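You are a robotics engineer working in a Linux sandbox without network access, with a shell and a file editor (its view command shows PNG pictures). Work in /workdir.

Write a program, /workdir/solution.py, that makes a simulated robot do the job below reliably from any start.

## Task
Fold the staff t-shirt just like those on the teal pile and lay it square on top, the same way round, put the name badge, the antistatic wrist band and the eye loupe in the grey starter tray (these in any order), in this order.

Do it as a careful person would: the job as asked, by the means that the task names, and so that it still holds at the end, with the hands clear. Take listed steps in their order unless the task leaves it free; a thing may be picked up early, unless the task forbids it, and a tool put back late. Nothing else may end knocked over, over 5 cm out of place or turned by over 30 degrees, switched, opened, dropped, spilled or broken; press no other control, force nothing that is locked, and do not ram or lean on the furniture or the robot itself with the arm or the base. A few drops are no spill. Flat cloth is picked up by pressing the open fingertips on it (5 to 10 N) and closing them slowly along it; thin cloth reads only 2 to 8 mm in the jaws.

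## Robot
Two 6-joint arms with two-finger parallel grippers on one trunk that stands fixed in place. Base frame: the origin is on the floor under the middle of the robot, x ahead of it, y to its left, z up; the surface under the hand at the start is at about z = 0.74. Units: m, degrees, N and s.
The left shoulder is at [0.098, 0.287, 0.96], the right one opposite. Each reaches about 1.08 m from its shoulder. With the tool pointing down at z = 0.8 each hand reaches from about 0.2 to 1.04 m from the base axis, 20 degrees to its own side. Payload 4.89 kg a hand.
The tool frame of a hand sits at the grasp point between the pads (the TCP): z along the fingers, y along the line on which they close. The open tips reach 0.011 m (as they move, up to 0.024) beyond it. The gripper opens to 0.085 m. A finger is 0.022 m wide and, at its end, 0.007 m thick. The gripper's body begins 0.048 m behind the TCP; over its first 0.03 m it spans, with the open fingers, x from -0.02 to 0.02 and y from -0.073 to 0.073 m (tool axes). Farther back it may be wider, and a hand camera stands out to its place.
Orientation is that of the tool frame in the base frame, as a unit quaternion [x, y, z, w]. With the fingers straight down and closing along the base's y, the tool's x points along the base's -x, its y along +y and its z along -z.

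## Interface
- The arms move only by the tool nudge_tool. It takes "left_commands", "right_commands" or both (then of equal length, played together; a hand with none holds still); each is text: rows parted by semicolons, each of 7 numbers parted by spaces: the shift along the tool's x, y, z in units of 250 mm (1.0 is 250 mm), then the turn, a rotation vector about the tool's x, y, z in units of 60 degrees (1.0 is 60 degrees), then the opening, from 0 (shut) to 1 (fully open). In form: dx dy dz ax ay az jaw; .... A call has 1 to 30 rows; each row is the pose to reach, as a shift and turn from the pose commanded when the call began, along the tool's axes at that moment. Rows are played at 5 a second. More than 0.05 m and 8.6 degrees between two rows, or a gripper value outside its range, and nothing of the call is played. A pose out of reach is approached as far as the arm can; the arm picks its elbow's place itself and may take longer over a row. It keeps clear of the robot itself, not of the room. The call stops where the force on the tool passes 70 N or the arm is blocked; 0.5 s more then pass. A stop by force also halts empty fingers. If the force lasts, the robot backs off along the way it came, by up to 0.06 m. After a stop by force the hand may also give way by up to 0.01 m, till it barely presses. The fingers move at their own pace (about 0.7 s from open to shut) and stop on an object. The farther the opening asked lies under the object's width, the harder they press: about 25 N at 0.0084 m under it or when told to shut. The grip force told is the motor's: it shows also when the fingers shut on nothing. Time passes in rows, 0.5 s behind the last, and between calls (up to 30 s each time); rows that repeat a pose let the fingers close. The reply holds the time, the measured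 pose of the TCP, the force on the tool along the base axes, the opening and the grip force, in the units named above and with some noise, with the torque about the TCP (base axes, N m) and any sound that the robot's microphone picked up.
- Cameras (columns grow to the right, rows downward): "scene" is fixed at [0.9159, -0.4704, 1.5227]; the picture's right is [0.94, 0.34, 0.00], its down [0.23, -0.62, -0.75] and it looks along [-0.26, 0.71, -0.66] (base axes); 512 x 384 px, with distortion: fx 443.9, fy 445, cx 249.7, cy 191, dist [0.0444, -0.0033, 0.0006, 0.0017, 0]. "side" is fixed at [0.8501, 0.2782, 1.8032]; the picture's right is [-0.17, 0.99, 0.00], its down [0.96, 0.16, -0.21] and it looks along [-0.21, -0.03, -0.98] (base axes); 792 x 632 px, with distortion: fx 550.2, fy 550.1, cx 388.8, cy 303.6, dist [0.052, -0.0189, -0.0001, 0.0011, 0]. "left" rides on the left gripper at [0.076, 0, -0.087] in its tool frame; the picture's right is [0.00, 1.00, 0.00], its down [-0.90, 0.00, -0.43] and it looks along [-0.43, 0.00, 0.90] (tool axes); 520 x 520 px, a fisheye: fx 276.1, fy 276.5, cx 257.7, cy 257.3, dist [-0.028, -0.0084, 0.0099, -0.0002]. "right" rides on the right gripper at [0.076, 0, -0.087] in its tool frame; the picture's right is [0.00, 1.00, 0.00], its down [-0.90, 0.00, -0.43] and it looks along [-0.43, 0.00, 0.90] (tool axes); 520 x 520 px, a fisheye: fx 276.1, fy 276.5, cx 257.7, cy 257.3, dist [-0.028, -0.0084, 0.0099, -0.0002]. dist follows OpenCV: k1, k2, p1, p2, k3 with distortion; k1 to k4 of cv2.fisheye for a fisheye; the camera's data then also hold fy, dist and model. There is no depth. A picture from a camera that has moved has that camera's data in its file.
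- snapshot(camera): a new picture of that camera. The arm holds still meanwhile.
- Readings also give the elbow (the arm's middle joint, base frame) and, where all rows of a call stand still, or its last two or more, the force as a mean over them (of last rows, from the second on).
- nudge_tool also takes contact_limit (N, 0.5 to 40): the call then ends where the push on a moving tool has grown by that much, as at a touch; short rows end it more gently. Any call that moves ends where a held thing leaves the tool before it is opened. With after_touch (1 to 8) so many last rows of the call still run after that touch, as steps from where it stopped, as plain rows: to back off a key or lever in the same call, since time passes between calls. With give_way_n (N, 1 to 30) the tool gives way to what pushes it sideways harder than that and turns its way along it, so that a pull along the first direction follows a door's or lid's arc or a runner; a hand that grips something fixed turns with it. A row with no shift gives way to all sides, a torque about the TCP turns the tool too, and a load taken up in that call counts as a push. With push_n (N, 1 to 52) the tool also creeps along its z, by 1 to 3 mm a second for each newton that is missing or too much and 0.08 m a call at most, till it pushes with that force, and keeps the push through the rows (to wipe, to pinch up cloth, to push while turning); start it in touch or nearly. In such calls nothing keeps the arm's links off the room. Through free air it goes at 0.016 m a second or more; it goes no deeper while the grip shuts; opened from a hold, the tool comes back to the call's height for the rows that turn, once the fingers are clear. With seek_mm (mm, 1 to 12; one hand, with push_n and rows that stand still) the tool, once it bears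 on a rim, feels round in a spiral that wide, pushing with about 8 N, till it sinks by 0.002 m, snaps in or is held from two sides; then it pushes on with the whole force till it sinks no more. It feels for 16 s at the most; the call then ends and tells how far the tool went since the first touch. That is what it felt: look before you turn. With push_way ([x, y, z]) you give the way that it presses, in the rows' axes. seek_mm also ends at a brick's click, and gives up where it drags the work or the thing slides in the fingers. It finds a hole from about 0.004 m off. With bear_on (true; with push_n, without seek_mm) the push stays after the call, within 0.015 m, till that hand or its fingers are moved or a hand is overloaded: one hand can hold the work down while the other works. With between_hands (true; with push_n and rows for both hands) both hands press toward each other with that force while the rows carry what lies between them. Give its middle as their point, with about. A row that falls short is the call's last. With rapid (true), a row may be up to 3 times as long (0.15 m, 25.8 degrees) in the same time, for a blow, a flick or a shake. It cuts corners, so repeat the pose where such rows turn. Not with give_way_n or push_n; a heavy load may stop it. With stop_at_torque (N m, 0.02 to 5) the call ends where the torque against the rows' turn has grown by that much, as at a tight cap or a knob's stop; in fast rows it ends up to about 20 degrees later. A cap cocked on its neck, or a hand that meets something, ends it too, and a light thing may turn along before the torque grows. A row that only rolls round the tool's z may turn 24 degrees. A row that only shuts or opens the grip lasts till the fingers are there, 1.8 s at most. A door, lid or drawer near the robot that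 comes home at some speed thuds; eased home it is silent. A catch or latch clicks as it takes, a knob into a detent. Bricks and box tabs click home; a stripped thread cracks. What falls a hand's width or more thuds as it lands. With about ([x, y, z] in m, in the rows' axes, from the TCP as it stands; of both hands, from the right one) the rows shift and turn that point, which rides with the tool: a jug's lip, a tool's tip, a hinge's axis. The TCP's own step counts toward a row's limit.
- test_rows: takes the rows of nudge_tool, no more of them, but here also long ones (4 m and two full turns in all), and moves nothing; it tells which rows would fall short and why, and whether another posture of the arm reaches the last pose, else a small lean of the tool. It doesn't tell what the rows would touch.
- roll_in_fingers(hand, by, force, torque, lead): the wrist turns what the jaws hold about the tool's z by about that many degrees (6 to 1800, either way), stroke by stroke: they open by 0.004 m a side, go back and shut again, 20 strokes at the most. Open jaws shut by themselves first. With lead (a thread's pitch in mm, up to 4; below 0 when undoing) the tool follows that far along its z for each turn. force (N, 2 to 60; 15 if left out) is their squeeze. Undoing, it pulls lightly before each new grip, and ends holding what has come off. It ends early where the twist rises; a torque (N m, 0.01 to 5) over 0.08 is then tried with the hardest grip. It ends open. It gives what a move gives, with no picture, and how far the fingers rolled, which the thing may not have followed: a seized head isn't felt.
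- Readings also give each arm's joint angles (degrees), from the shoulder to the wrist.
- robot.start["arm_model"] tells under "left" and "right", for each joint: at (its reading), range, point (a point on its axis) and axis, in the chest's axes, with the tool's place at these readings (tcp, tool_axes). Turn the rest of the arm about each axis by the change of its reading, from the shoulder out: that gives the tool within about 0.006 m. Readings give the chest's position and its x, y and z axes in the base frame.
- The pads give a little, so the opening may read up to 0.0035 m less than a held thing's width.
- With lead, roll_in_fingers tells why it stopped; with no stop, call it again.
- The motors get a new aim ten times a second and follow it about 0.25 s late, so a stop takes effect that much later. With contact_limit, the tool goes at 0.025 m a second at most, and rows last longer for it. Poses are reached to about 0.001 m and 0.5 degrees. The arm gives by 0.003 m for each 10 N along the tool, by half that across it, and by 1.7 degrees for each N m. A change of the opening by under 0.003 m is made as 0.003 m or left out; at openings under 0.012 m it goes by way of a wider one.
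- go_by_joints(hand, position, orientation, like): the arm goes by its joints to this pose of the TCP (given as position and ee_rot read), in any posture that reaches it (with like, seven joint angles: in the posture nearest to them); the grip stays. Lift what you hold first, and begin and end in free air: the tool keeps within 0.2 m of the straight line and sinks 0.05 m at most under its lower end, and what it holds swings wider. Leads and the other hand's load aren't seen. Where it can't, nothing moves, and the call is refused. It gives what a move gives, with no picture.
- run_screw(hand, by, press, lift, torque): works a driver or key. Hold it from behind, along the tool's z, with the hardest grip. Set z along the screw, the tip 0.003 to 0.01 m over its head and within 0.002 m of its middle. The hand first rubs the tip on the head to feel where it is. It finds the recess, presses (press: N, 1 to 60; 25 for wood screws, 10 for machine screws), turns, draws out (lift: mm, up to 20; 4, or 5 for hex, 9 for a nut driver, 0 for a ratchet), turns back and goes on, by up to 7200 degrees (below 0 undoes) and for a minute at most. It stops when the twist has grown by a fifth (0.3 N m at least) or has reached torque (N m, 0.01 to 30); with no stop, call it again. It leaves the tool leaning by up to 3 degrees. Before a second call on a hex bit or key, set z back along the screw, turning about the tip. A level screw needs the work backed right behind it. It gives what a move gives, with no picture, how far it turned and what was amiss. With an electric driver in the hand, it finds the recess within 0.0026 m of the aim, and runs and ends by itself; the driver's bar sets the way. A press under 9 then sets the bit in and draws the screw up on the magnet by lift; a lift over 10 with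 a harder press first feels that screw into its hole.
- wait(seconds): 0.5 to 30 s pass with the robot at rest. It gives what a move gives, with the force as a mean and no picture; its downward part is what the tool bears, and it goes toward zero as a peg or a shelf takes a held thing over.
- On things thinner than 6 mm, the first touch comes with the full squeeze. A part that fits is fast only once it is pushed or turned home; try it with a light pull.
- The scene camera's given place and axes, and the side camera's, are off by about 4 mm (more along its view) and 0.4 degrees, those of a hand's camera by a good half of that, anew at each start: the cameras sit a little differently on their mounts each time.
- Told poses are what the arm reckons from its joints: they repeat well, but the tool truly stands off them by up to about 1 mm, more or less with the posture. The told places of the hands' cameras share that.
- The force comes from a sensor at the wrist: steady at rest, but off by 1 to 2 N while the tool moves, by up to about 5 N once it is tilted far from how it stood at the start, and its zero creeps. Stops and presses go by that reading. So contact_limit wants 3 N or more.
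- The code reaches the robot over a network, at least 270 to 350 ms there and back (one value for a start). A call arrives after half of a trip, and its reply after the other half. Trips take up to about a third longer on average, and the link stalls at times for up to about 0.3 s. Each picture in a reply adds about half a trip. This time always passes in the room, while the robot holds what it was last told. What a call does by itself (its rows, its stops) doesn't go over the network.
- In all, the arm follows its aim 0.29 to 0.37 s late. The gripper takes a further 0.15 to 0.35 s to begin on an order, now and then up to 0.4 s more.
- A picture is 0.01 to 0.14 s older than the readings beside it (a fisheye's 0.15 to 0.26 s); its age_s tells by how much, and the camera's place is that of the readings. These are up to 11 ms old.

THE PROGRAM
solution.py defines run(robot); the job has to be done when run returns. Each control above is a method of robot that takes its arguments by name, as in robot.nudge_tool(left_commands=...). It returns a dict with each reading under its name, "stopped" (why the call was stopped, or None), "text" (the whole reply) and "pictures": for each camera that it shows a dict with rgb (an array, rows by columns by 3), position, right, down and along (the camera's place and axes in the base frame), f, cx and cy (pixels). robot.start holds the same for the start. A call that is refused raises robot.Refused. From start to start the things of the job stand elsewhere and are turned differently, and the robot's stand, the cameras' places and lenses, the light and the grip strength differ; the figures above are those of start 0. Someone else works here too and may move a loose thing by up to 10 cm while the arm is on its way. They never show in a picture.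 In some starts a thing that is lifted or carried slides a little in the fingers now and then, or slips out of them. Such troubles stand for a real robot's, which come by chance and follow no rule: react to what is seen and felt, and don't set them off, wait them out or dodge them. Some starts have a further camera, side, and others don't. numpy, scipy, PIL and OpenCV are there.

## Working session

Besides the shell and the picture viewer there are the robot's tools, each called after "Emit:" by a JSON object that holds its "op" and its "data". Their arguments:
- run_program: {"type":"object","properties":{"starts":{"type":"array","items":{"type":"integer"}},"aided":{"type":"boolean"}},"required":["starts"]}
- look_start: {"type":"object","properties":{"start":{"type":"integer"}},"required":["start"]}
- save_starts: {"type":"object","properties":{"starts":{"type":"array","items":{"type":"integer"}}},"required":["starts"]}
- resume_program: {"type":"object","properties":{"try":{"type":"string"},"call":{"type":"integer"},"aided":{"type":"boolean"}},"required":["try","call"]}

Start 0 reads:
time_s: 0.0
left_position: [0.4112, 0.3811, 1.1148]
left_ee_rot: [0.0, 1.0, 0.0, 0.0]
left_ft_force: [0.0, 0.0, 0.0]
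left_moment: [0.0, 0.0, 0.0]
left_grip_width: 0.0851
left_grasp_force: 0.0
left_joint angles: [-15.9, -22.8, 0.0, 112.1, 89.2, 90.0, -15.9]
left_elbow: [-0.097, 0.368, 1.352]
right_position: [0.5604, 0.0209, 1.09]
right_ee_rot: [0.0, 1.0, 0.0, 0.0]
right_ft_force: [0.0, 0.0, 0.0]
right_moment: [0.0, 0.0, 0.0]
right_grip_width: 0.0851
right_grasp_force: 0.1
right_joint angles: [29.8, 22.3, 0.0, 70.7, 93.1, 90.0, 29.7]
right_elbow: [0.197, -0.3338, 1.353]
chest position: [0.0001, 0.0, 0.96]
chest axes: [[1.0, 0.0, 0.0], [0.0, 1.0, 0.0], [0.0, 0.0, 1.0]]
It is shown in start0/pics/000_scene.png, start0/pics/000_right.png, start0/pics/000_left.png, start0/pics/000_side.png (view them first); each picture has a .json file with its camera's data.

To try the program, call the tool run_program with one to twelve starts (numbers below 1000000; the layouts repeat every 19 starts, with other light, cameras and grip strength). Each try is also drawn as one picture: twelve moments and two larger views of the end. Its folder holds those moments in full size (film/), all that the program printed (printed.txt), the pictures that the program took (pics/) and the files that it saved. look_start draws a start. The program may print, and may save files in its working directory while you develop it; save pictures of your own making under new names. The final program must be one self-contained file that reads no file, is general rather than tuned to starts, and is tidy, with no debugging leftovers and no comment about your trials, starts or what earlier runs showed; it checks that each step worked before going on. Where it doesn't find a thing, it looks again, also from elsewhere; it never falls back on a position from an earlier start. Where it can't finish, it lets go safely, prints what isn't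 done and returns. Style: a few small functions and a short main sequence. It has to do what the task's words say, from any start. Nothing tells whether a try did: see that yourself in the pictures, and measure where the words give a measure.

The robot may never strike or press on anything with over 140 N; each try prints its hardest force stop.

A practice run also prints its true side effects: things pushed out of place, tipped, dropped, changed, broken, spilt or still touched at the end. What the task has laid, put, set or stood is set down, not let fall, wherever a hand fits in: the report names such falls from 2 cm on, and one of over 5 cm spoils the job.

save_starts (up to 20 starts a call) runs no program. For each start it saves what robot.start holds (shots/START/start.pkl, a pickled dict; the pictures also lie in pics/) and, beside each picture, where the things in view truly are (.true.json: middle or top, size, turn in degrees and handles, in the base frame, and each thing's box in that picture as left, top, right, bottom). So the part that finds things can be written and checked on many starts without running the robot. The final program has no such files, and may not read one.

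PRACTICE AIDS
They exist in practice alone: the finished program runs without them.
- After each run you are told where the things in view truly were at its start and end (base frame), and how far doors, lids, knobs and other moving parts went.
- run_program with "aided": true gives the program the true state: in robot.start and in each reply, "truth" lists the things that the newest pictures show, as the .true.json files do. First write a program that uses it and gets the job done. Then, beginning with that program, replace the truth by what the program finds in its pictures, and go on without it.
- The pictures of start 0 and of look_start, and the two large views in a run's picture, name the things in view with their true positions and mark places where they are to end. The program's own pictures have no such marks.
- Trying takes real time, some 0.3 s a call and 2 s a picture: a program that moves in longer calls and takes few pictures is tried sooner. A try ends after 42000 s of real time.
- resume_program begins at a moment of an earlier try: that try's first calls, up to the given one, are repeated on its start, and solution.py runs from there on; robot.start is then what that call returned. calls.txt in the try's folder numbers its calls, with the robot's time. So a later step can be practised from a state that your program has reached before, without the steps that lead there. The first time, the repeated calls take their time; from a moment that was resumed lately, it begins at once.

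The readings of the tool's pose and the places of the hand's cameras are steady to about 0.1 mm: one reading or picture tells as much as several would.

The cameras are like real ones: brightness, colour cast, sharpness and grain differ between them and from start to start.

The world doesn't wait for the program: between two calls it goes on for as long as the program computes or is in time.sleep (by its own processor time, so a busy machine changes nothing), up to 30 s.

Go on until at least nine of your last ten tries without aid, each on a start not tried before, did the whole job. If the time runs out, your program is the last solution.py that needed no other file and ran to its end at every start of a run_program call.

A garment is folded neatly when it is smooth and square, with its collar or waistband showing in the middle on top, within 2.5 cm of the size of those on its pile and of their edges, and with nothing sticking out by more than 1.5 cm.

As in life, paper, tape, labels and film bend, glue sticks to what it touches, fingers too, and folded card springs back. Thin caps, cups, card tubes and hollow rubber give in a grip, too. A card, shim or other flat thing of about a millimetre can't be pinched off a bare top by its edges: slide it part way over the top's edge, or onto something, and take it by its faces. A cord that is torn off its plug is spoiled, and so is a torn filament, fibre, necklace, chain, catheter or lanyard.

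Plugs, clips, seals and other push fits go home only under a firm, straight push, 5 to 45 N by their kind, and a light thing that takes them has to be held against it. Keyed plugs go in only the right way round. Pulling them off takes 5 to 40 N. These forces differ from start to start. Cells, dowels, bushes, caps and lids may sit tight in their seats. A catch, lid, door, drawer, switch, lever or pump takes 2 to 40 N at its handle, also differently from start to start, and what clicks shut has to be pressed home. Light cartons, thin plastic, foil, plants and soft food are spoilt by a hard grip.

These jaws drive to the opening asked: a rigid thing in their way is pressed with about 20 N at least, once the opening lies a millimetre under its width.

```bash
cd /workdir; ls -laR . | head -50; cat start0/pics/*.json; nproc; free -g; python3 -c "import numpy, scipy, cv2, PIL; print(numpy.__version__, scipy.__version__, cv2.__version__, PIL.__version__)"; pip list 2>/dev/null
```

```text
.:
total 16
drwxr-xr-x  4 agent agent 4096 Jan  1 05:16 .
drwxr-xr-x 22 root  root  4096 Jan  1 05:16 ..
drwxr-xr-x  2 agent agent 4096 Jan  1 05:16 pics
drwxr-xr-x  3 agent agent 4096 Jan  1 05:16 start0

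./pics:
total 8
drwxr-xr-x 2 agent agent 4096 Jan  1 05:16 .
drwxr-xr-x 4 agent agent 4096 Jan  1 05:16 ..

./start0:
total 12
drwxr-xr-x 3 agent agent 4096 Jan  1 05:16 .
drwxr-xr-x 4 agent agent 4096 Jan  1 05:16 ..
drwxr-xr-x 2 agent agent 4096 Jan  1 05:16 pics

./start0/pics:
total 1520
drwxr-xr-x 2 agent agent   4096 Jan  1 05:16 .
drwxr-xr-x 3 agent agent   4096 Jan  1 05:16 ..
-rw-r--r-- 1 agent agent    272 Jan  1  1970 000_left.json
-rw-r--r-- 1 agent agent 309915 Jan  1  1970 000_left.png
-rw-r--r-- 1 agent agent    272 Jan  1  1970 000_right.json
-rw-r--r-- 1 agent agent 405339 Jan  1  1970 000_right.png
-rw-r--r-- 1 agent agent    275 Jan  1  1970 000_scene.json
-rw-r--r-- 1 agent agent 223254 Jan  1  1970 000_scene.png
-rw-r--r-- 1 agent agent    275 Jan  1  1970 000_side.json
-rw-r--r-- 1 agent agent 586006 Jan  1  1970 000_side.png
{"position": [0.3357, 0.3812, 1.2015], "right": [-0.0021, 1.0, 0.0002], "down": [0.9035, 0.0019, 0.4288], "along": [0.4288, 0.0011, -0.9035], "f": 276.1, "cx": 257.7, "cy": 257.3, "fy": 276.5, "dist": [-0.028, -0.0084, 0.0099, -0.0002], "model": "fisheye", "age_s": 0.238}{"position": [0.4855, 0.0207, 1.1782], "right": [-0.0027, 1.0, 0.0002], "down": [0.9031, 0.0024, 0.4295], "along": [0.4295, 0.0014, -0.9031], "f": 276.1, "cx": 257.7, "cy": 257.3, "fy": 276.5, "dist": [-0.028, -0.0084, 0.0099, -0.0002], "model": "fisheye", "age_s": 0.217}{"position": [0.9159, -0.4704, 1.5227], "right": [0.9394, 0.3427, 0.0], "down": [0.2252, -0.6172, -0.7539], "along": [-0.2584, 0.7082, -0.657], "f": 443.9, "cx": 249.7, "cy": 191.0, "fy": 445.0, "dist": [0.0444, -0.0033, 0.0006, 0.0017, 0], "model": "radial", "age_s": 0.055}{"position": [0.8501, 0.2782, 1.8032], "right": [-0.1662, 0.9861, 0.0], "down": [0.9645, 0.1626, -0.2082], "along": [-0.2053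, -0.0346, -0.9781], "f": 550.2, "cx": 388.8, "cy": 303.6, "fy": 550.1, "dist": [0.052, -0.0189, -0.0001, 0.0011, 0], "model": "radial", "age_s": 0.04}2
               total        used        free      shared  buff/cache   available
Mem:               3           0           3           0           0           3
Swap:              0           0           0
2.3.5 1.16.1 4.12.0 12.3.0
```

View /workdir/start0/pics/000_scene.png

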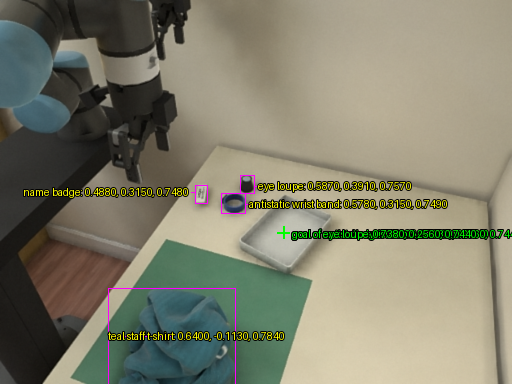

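View /workdir/start0/pics/000_side.png

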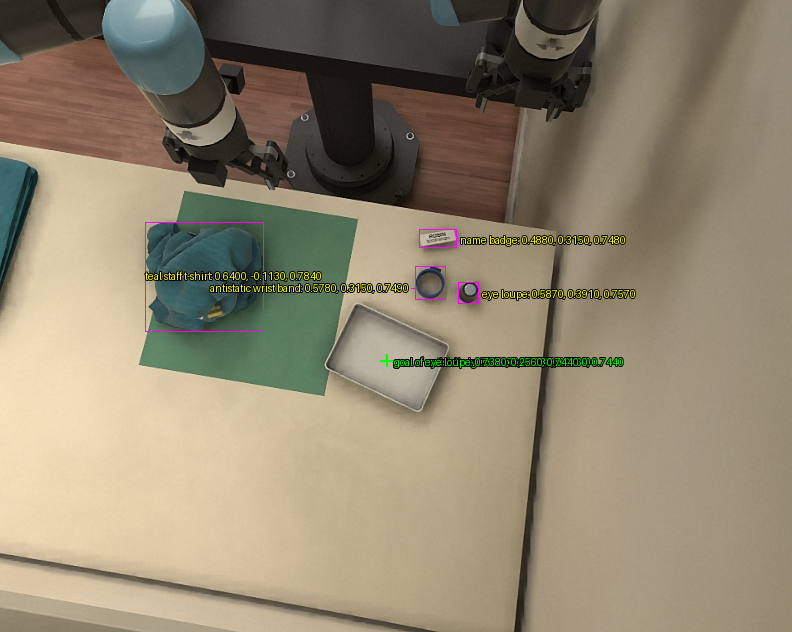

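View /workdir/start0/pics/000_left.png

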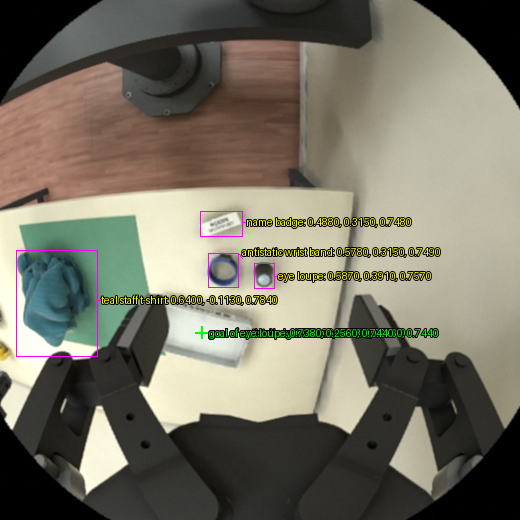

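View /workdir/start0/pics/000_right.png

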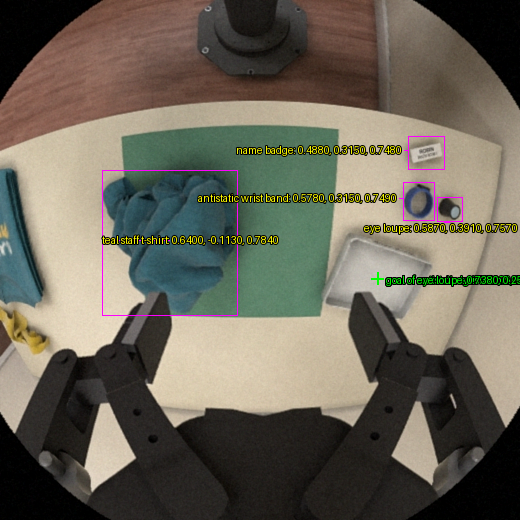

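Emit:
{"op": "save_starts", "data": {"starts": [0,1,2,3,4,5,6,7,8,9,10,11,12,13,14,15,16,17,18]}}

```text
shots/0: start.pkl, pics/000_scene.true.json, pics/000_right.true.json, pics/000_left.true.json, pics/000_side.true.json
shots/1: start.pkl, pics/000_scene.true.json, pics/000_right.true.json, pics/000_left.true.json, pics/000_side.true.json
shots/2: start.pkl, pics/000_scene.true.json, pics/000_right.true.json, pics/000_left.true.json, pics/000_side.true.json
shots/3: start.pkl, pics/000_scene.true.json, pics/000_right.true.json, pics/000_left.true.json, pics/000_side.true.json
shots/4: start.pkl, pics/000_scene.true.json, pics/000_right.true.json, pics/000_left.true.json, pics/000_side.true.json
shots/5: start.pkl, pics/000_scene.true.json, pics/000_right.true.json, pics/000_left.true.json, pics/000_side.true.json
shots/6: start.pkl, pics/000_scene.true.json, pics/000_right.true.json, pics/000_left.true.json, pics/000_side.true.json
shots/7: start.pkl, pics/000_scene.true.json, pics/000_right.true.json, pics/000_left.true.json, pics/000_side.true.json
shots/8: start.pkl, pics/000_scene.true.json, pics/000_right.true.json, pics/000_left.true.json, pics/000_side.true.json
shots/9: start.pkl, pics/000_scene.true.json, pics/000_right.true.json, pics/000_left.true.json, pics/000_side.true.json
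shots/10: start.pkl, pics/000_scene.true.json, pics/000_right.true.json, pics/000_left.true.json, pics/000_side.true.json
shots/11: start.pkl, pics/000_scene.true.json, pics/000_right.true.json, pics/000_left.true.json, pics/000_side.true.json
shots/12: start.pkl, pics/000_scene.true.json, pics/000_right.true.json, pics/000_left.true.json, pics/000_side.true.json
shots/13: start.pkl, pics/000_scene.true.json, pics/000_right.true.json, pics/000_left.true.json, pics/000_side.true.json
shots/14: start.pkl, pics/000_scene.true.json, pics/000_right.true.json, pics/000_left.true.json, pics/000_side.true.json
shots/15: start.pkl, pics/000_scene.true.json, pics/000_right.true.json, pics/000_left.true.json, pics/000_side.true.json
shots/16: start.pkl, pics/000_scene.true.json, pics/000_right.true.json, pics/000_left.true.json, pics/000_side.true.json
shots/17: start.pkl, pics/000_scene.true.json, pics/000_right.true.json, pics/000_left.true.json, pics/000_side.true.json
shots/18: start.pkl, pics/000_scene.true.json, pics/000_right.true.json, pics/000_left.true.json, pics/000_side.true.json
```

Emit:
{"op": "look_start", "data": {"start": 1}}

```text
time_s: 0.0
left_position: [0.3835, 0.4085, 1.0325]
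left_ee_rot: [0.0, 1.0, 0.0, 0.0]
left_ft_force: [0.0, 0.0, 0.0]
left_moment: [0.0, 0.0, 0.0]
left_grip_width: 0.0853
left_grasp_force: 0.1
left_joint angles: [-22.5, -26.8, 0.0, 126.3, 99.5, 90.0, -22.5]
left_elbow: [-0.115, 0.34, 1.3389]
right_position: [0.4737, 0.0207, 1.1023]
right_ee_rot: [0.0, 1.0, 0.0, 0.0]
right_ft_force: [0.0, 0.0, 0.0]
right_moment: [0.0, 0.0, 0.0]
right_grip_width: 0.0853
right_grasp_force: 0.0
right_joint angles: [34.0, 13.4, 0.0, 80.9, 94.3, 90.0, 34.0]
right_elbow: [0.1379, -0.3588, 1.3731]
chest position: [0.0001, -0.0002, 0.96]
chest axes: [[1.0, -0.0002, 0.0], [0.0002, 1.0, 0.0], [0.0, 0.0, 1.0]]
pictures: runs/002_start1/pics/000_scene.png, runs/002_start1/pics/000_right.png, runs/002_start1/pics/000_left.png, runs/002_start1/pics/000_side.png
```

```bash
cd /workdir; ls shots/0 shots/0/pics runs/*; cat shots/0/pics/*true.json; python3 -c "
import pickle
d=pickle.load(open('shots/0/start.pkl','rb'))
for k,v in d.items():
    if k=='pictures':
        for c,p in v.items(): print(c,{a:(b if a!='rgb' else b.shape) for a,b in p.items()})
    else: print(k,v)
"
```

```text
runs/002_start1:
pics

shots/0:
pics
start.pkl

shots/0/pics:
000_left.json
000_left.png
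000_left.true.json
000_right.json
000_right.png
000_right.true.json
000_scene.json
000_scene.png
000_scene.true.json
000_side.json
000_side.png
000_side.true.json
{"time_s": 0.0, "things": [{"name": "teal staff t-shirt", "centre": [0.64, -0.113, 0.784], "corners": [[0.743, -0.194, 0.75], [0.709, -0.042, 0.801], [0.555, -0.035, 0.743], [0.564, -0.255, 0.747]], "top_z": 0.884, "own_corners": [[0.545, -0.114, 0.744], [0.652, -0.095, 0.742], [0.55, -0.235, 0.752], [0.575, -0.048, 0.741]], "lies_open": 0.12, "neck": [0.748, -0.153, 0.744], "box": [16, 250, 97, 356]}, {"name": "name badge", "centre": [0.488, 0.315, 0.748], "size": [0.07, 0.024, 0.016], "yaw": 110.0, "tilt": 0, "foot_top_z": [0.74, 0.756], "box": [200, 211, 242, 236]}, {"name": "grey starter tray inside", "top": [0.738, 0.256, 0.744], "size": [0.19, 0.13], "yaw": -106.0}, {"name": "antistatic wrist band", "centre": [0.578, 0.315, 0.749], "size": [0.056, 0.06, 0.019], "yaw": -102.0, "tilt": 0, "foot_top_z": [0.74, 0.759], "box": [208, 253, 238, 287]}, {"name": "eye loupe", "centre": [0.587, 0.391, 0.757], "size": [0.038, 0.038, 0.034], "yaw": -166.0, "tilt": 0, "foot_top_z": [0.74, 0.774], "box": [254, 263, 274, 288]}]}{"time_s": 0.0, "things": [{"name": "teal staff t-shirt", "centre": [0.64, -0.113, 0.784], "corners": [[0.743, -0.194, 0.75], [0.709, -0.042, 0.801], [0.555, -0.035, 0.743], [0.564, -0.255, 0.747]], "top_z": 0.884, "own_corners": [[0.545, -0.114, 0.744], [0.652, -0.095, 0.742], [0.55, -0.235, 0.752], [0.575, -0.048, 0.741]], "lies_open": 0.12, "neck": [0.748, -0.153, 0.744], "box": [102, 170, 237, 315]}, {"name": "name badge", "centre": [0.488, 0.315, 0.748], "size": [0.07, 0.024, 0.016], "yaw": 110.0, "tilt": 0, "foot_top_z": [0.74, 0.756], "box": [408, 136, 444, 169]}, {"name": "grey starter tray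 inside", "top": [0.738, 0.256, 0.744], "size": [0.19, 0.13], "yaw": -106.0}, {"name": "antistatic wrist band", "centre": [0.578, 0.315, 0.749], "size": [0.056, 0.06, 0.019], "yaw": -102.0, "tilt": 0, "foot_top_z": [0.74, 0.759], "box": [403, 182, 434, 220]}, {"name": "eye loupe", "centre": [0.587, 0.391, 0.757], "size": [0.038, 0.038, 0.034], "yaw": -166.0, "tilt": 0, "foot_top_z": [0.74, 0.774], "box": [437, 197, 462, 221]}]}{"time_s": 0.0, "things": [{"name": "teal staff t-shirt", "centre": [0.64, -0.113, 0.784], "corners": [[0.743, -0.194, 0.75], [0.709, -0.042, 0.801], [0.555, -0.035, 0.743], [0.564, -0.255, 0.747]], "top_z": 0.884, "own_corners": [[0.545, -0.114, 0.744], [0.652, -0.095, 0.742], [0.55, -0.235, 0.752], [0.575, -0.048, 0.741]], "lies_open": 0.12, "neck": [0.748, -0.153, 0.744], "box": [108, 288, 235, 388]}, {"name": "name badge", "centre": [0.488, 0.315, 0.748], "size": [0.07, 0.024, 0.016], "yaw": 110.0, "tilt": 0, "foot_top_z": [0.74, 0.756], "box": [195, 185, 207, 203]}, {"name": "grey starter tray inside", "top": [0.738, 0.256, 0.744], "size": [0.19, 0.13], "yaw": -106.0}, {"name": "antistatic wrist band", "centre": [0.578, 0.315, 0.749], "size": [0.056, 0.06, 0.019], "yaw": -102.0, "tilt": 0, "foot_top_z": [0.74, 0.759], "box": [221, 193, 245, 213]}, {"name": "eye loupe", "centre": [0.587, 0.391, 0.757], "size": [0.038, 0.038, 0.034], "yaw": -166.0, "tilt": 0, "foot_top_z": [0.74, 0.774], "box": [240, 175, 254, 193]}]}{"time_s": 0.0, "things": [{"name": "teal staff t-shirt", "centre": [0.64, -0.113, 0.784], "corners": [[0.743, -0.194, 0.75], [0.709, -0.042, 0.801], [0.555, -0.035, 0.743], [0.564, -0.255, 0.747]], "top_z": 0.884, "own_corners": [[0.545, -0.114, 0.744], [0.652, -0.095, 0.742], [0.55, -0.235, 0.752], [0.575, -0.048, 0.741]], "lies_open":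 0.12, "neck": [0.748, -0.153, 0.744], "box": [145, 222, 263, 331]}, {"name": "name badge", "centre": [0.488, 0.315, 0.748], "size": [0.07, 0.024, 0.016], "yaw": 110.0, "tilt": 0, "foot_top_z": [0.74, 0.756], "box": [419, 229, 456, 247]}, {"name": "grey starter tray inside", "top": [0.738, 0.256, 0.744], "size": [0.19, 0.13], "yaw": -106.0}, {"name": "antistatic wrist band", "centre": [0.578, 0.315, 0.749], "size": [0.056, 0.06, 0.019], "yaw": -102.0, "tilt": 0, "foot_top_z": [0.74, 0.759], "box": [415, 266, 445, 299]}, {"name": "eye loupe", "centre": [0.587, 0.391, 0.757], "size": [0.038, 0.038, 0.034], "yaw": -166.0, "tilt": 0, "foot_top_z": [0.74, 0.774], "box": [458, 282, 478, 303]}]}stopped None
text time_s: 0.0
left_position: [0.4112, 0.3811, 1.1148]
left_ee_rot: [0.0, 1.0, 0.0, 0.0]
left_ft_force: [0.0, 0.0, 0.0]
left_moment: [0.0, 0.0, 0.0]
left_grip_width: 0.0851
left_grasp_force: 0.0
left_joint angles: [-15.9, -22.8, 0.0, 112.1, 89.2, 90.0, -15.9]
left_elbow: [-0.097, 0.368, 1.352]
right_position: [0.5604, 0.0209, 1.09]
right_ee_rot: [0.0, 1.0, 0.0, 0.0]
right_ft_force: [0.0, 0.0, 0.0]
right_moment: [0.0, 0.0, 0.0]
right_grip_width: 0.0851
right_grasp_force: 0.1
right_joint angles: [29.8, 22.3, 0.0, 70.7, 93.1, 90.0, 29.7]
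right_elbow: [0.197, -0.3338, 1.353]
chest position: [0.0001, 0.0, 0.96]
chest axes: [[1.0, 0.0, 0.0], [0.0, 1.0, 0.0], [0.0, 0.0, 1.0]]
time_s 0.0
left_position [0.4112, 0.3811, 1.1148]
left_ee_rot [0.0, 1.0, 0.0, 0.0]
left_ft_force [0.0, 0.0, 0.0]
left_moment [0.0, 0.0, 0.0]
left_grip_width 0.0851
left_grasp_force 0.0
left_joint angles [-15.9, -22.8, 0.0, 112.1, 89.2, 90.0, -15.9]
left_elbow [-0.097, 0.368, 1.352]
right_position [0.5604, 0.0209, 1.09]
right_ee_rot [0.0, 1.0, 0.0, 0.0]
right_ft_force [0.0, 0.0, 0.0]
right_moment [0.0, 0.0, 0.0]
right_grip_width 0.0851
right_grasp_force 0.1
right_joint angles [29.8, 22.3, 0.0, 70.7, 93.1, 90.0, 29.7]
right_elbow [0.197, -0.3338, 1.353]
chest position [0.0001, 0.0, 0.96]
chest axes [[1.0, 0.0, 0.0], [0.0, 1.0, 0.0], [0.0, 0.0, 1.0]]
scene {'position': array([ 0.9159, -0.4704,  1.5227]), 'right': array([0.9394, 0.3427, 0.    ]), 'down': array([ 0.2252, -0.6172, -0.7539]), 'along': array([-0.2584,  0.7082, -0.657 ]), 'f': 443.9, 'cx': 249.7, 'cy': 191.0, 'fy': 445.0, 'dist': array([ 0.0444, -0.0033,  0.0006,  0.0017,  0.    ]), 'model': 'radial', 'age_s': 0.055, 'rgb': (384, 512, 3)}
right {'position': array([0.4855, 0.0207, 1.1782]), 'right': array([-2.7e-03,  1.0e+00,  2.0e-04]), 'down': array([0.9031, 0.0024, 0.4295]), 'along': array([ 0.4295,  0.0014, -0.9031]), 'f': 276.1, 'cx': 257.7, 'cy': 257.3, 'fy': 276.5, 'dist': array([-0.028 , -0.0084,  0.0099, -0.0002]), 'model': 'fisheye', 'age_s': 0.217, 'rgb': (520, 520, 3)}
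left {'position': array([0.3357, 0.3812, 1.2015]), 'right': array([-2.1e-03,  1.0e+00,  2.0e-04]), 'down': array([0.9035, 0.0019, 0.4288]), 'along': array([ 0.4288,  0.0011, -0.9035]), 'f': 276.1, 'cx': 257.7, 'cy': 257.3, 'fy': 276.5, 'dist': array([-0.028 , -0.0084,  0.0099, -0.0002]), 'model': 'fisheye', 'age_s': 0.238, 'rgb': (520, 520, 3)}
side {'position': array([0.8501, 0.2782, 1.8032]), 'right': array([-0.1662,  0.9861,  0.    ]), 'down': array([ 0.9645,  0.1626, -0.2082]), 'along': array([-0.2053, -0.0346, -0.9781]), 'f': 550.2, 'cx': 388.8, 'cy': 303.6, 'fy': 550.1, 'dist': array([ 0.052 , -0.0189, -0.0001,  0.0011,  0.    ]), 'model': 'radial', 'age_s': 0.04, 'rgb': (632, 792, 3)}
arm_model {'left': {'at': [-15.95, -22.83, 0.0, 112.06, 89.23, 90.0, -15.95], 'range': [[-170.0, 170.0], [-95.0, 112.0], [0.0, 0.0], [2.0, 164.0], [-66.0, 273.0], [-170.0, 170.0], [-175.0, 175.0]], 'point': [[0.06, 0.42, 0.0], [0.0979, 0.2873, 0.0], [0.0979, 0.2873, 0.0], [-0.0966, 0.368, 0.3917], [0.2803, 0.4757, 0.397], [0.3152, 0.3536, 0.397], [0.4113, 0.381, 0.2969]], 'axis': [[0.0, 0.0, -1.0], [-0.2748, 0.9615, 0.0], [0.0, 0.0, 0.0], [-0.2748, 0.9615, 0.0], [0.2748, -0.9615, 0.0], [0.9615, 0.2748, -0.0002], [0.0002, 0.0, 1.0]], 'slides': [False, False, False, False, False, False, False], 'tcp': [0.4113, 0.381, 0.1549], 'tool_axes': [[-1.0, 0.0, 0.0002], [0.0, 1.0, 0.0], [-0.0002, 0.0, -1.0]]}, 'right': {'at': [29.79, 22.33, 0.0, 70.74, 93.12, 90.0, 29.74], 'range': [[-170.0, 170.0], [-95.0, 112.0], [0.0, 0.0], [2.0, 164.0], [-66.0, 273.0], [-170.0, 170.0], [-175.0, 175.0]], 'point': [[0.06, -0.42, 0.0], [-0.0086, -0.3002, 0.0], [-0.0086, -0.3002, 0.0], [0.1967, -0.3337, 0.3931], [0.5364, -0.1392, 0.3721], [0.4733, -0.029, 0.3721], [0.5601, 0.0207, 0.2722]], 'axis': [[0.0, 0.0, 1.0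], [-0.4968, 0.8679, 0.0], [0.0, 0.0, 0.0], [-0.4968, 0.8679, 0.0], [0.4968, -0.8679, 0.0], [-0.8679, -0.4968, -0.0008], [0.0007, 0.0003, -1.0]], 'slides': [False, False, False, False, False, False, False], 'tcp': [0.5602, 0.0208, 0.1301], 'tool_axes': [[-1.0, -0.0008, -0.0007], [-0.0008, 1.0, 0.0003], [0.0007, 0.0003, -1.0]]}}
```

```bash
cd /workdir; mkdir -p dev; cat > dev/montage.py <<'E'
import sys,cv2,numpy as np
def montage(files,cols,w,labels=None):
    ims=[]
    for i,f in enumerate(files):
        im=cv2.imread(f) if isinstance(f,str) else f
        if im is None: im=np.zeros((10,10,3),np.uint8)
        h=int(im.shape[0]*w/im.shape[1]); im=cv2.resize(im,(w,h),interpolation=cv2.INTER_AREA)
        cv2.putText(im,labels[i] if labels else (f[-28:] if isinstance(f,str) else str(i)),(3,14),0,0.45,(0,0,255),1)
        ims.append(im)
    H=max(i.shape[0] for i in ims)
    ims=[np.pad(i,((0,H-i.shape[0]),(0,0),(0,0))) for i in ims]
    while len(ims)%cols: ims.append(np.zeros_like(ims[0]))
    return np.vstack([np.hstack(ims[i:i+cols]) for i in range(0,len(ims),cols)])
if __name__=='__main__':
    cv2.imwrite(sys.argv[1],montage(sys.argv[4:],int(sys.argv[2]),int(sys.argv[3])))
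E
for c in scene side right left; do python3 dev/montage.py /tmp/m_$c.jpg 5 400 $(for i in $(seq 0 18); do echo shots/$i/pics/000_$c.png; done); done
```

```text
(no output)
```

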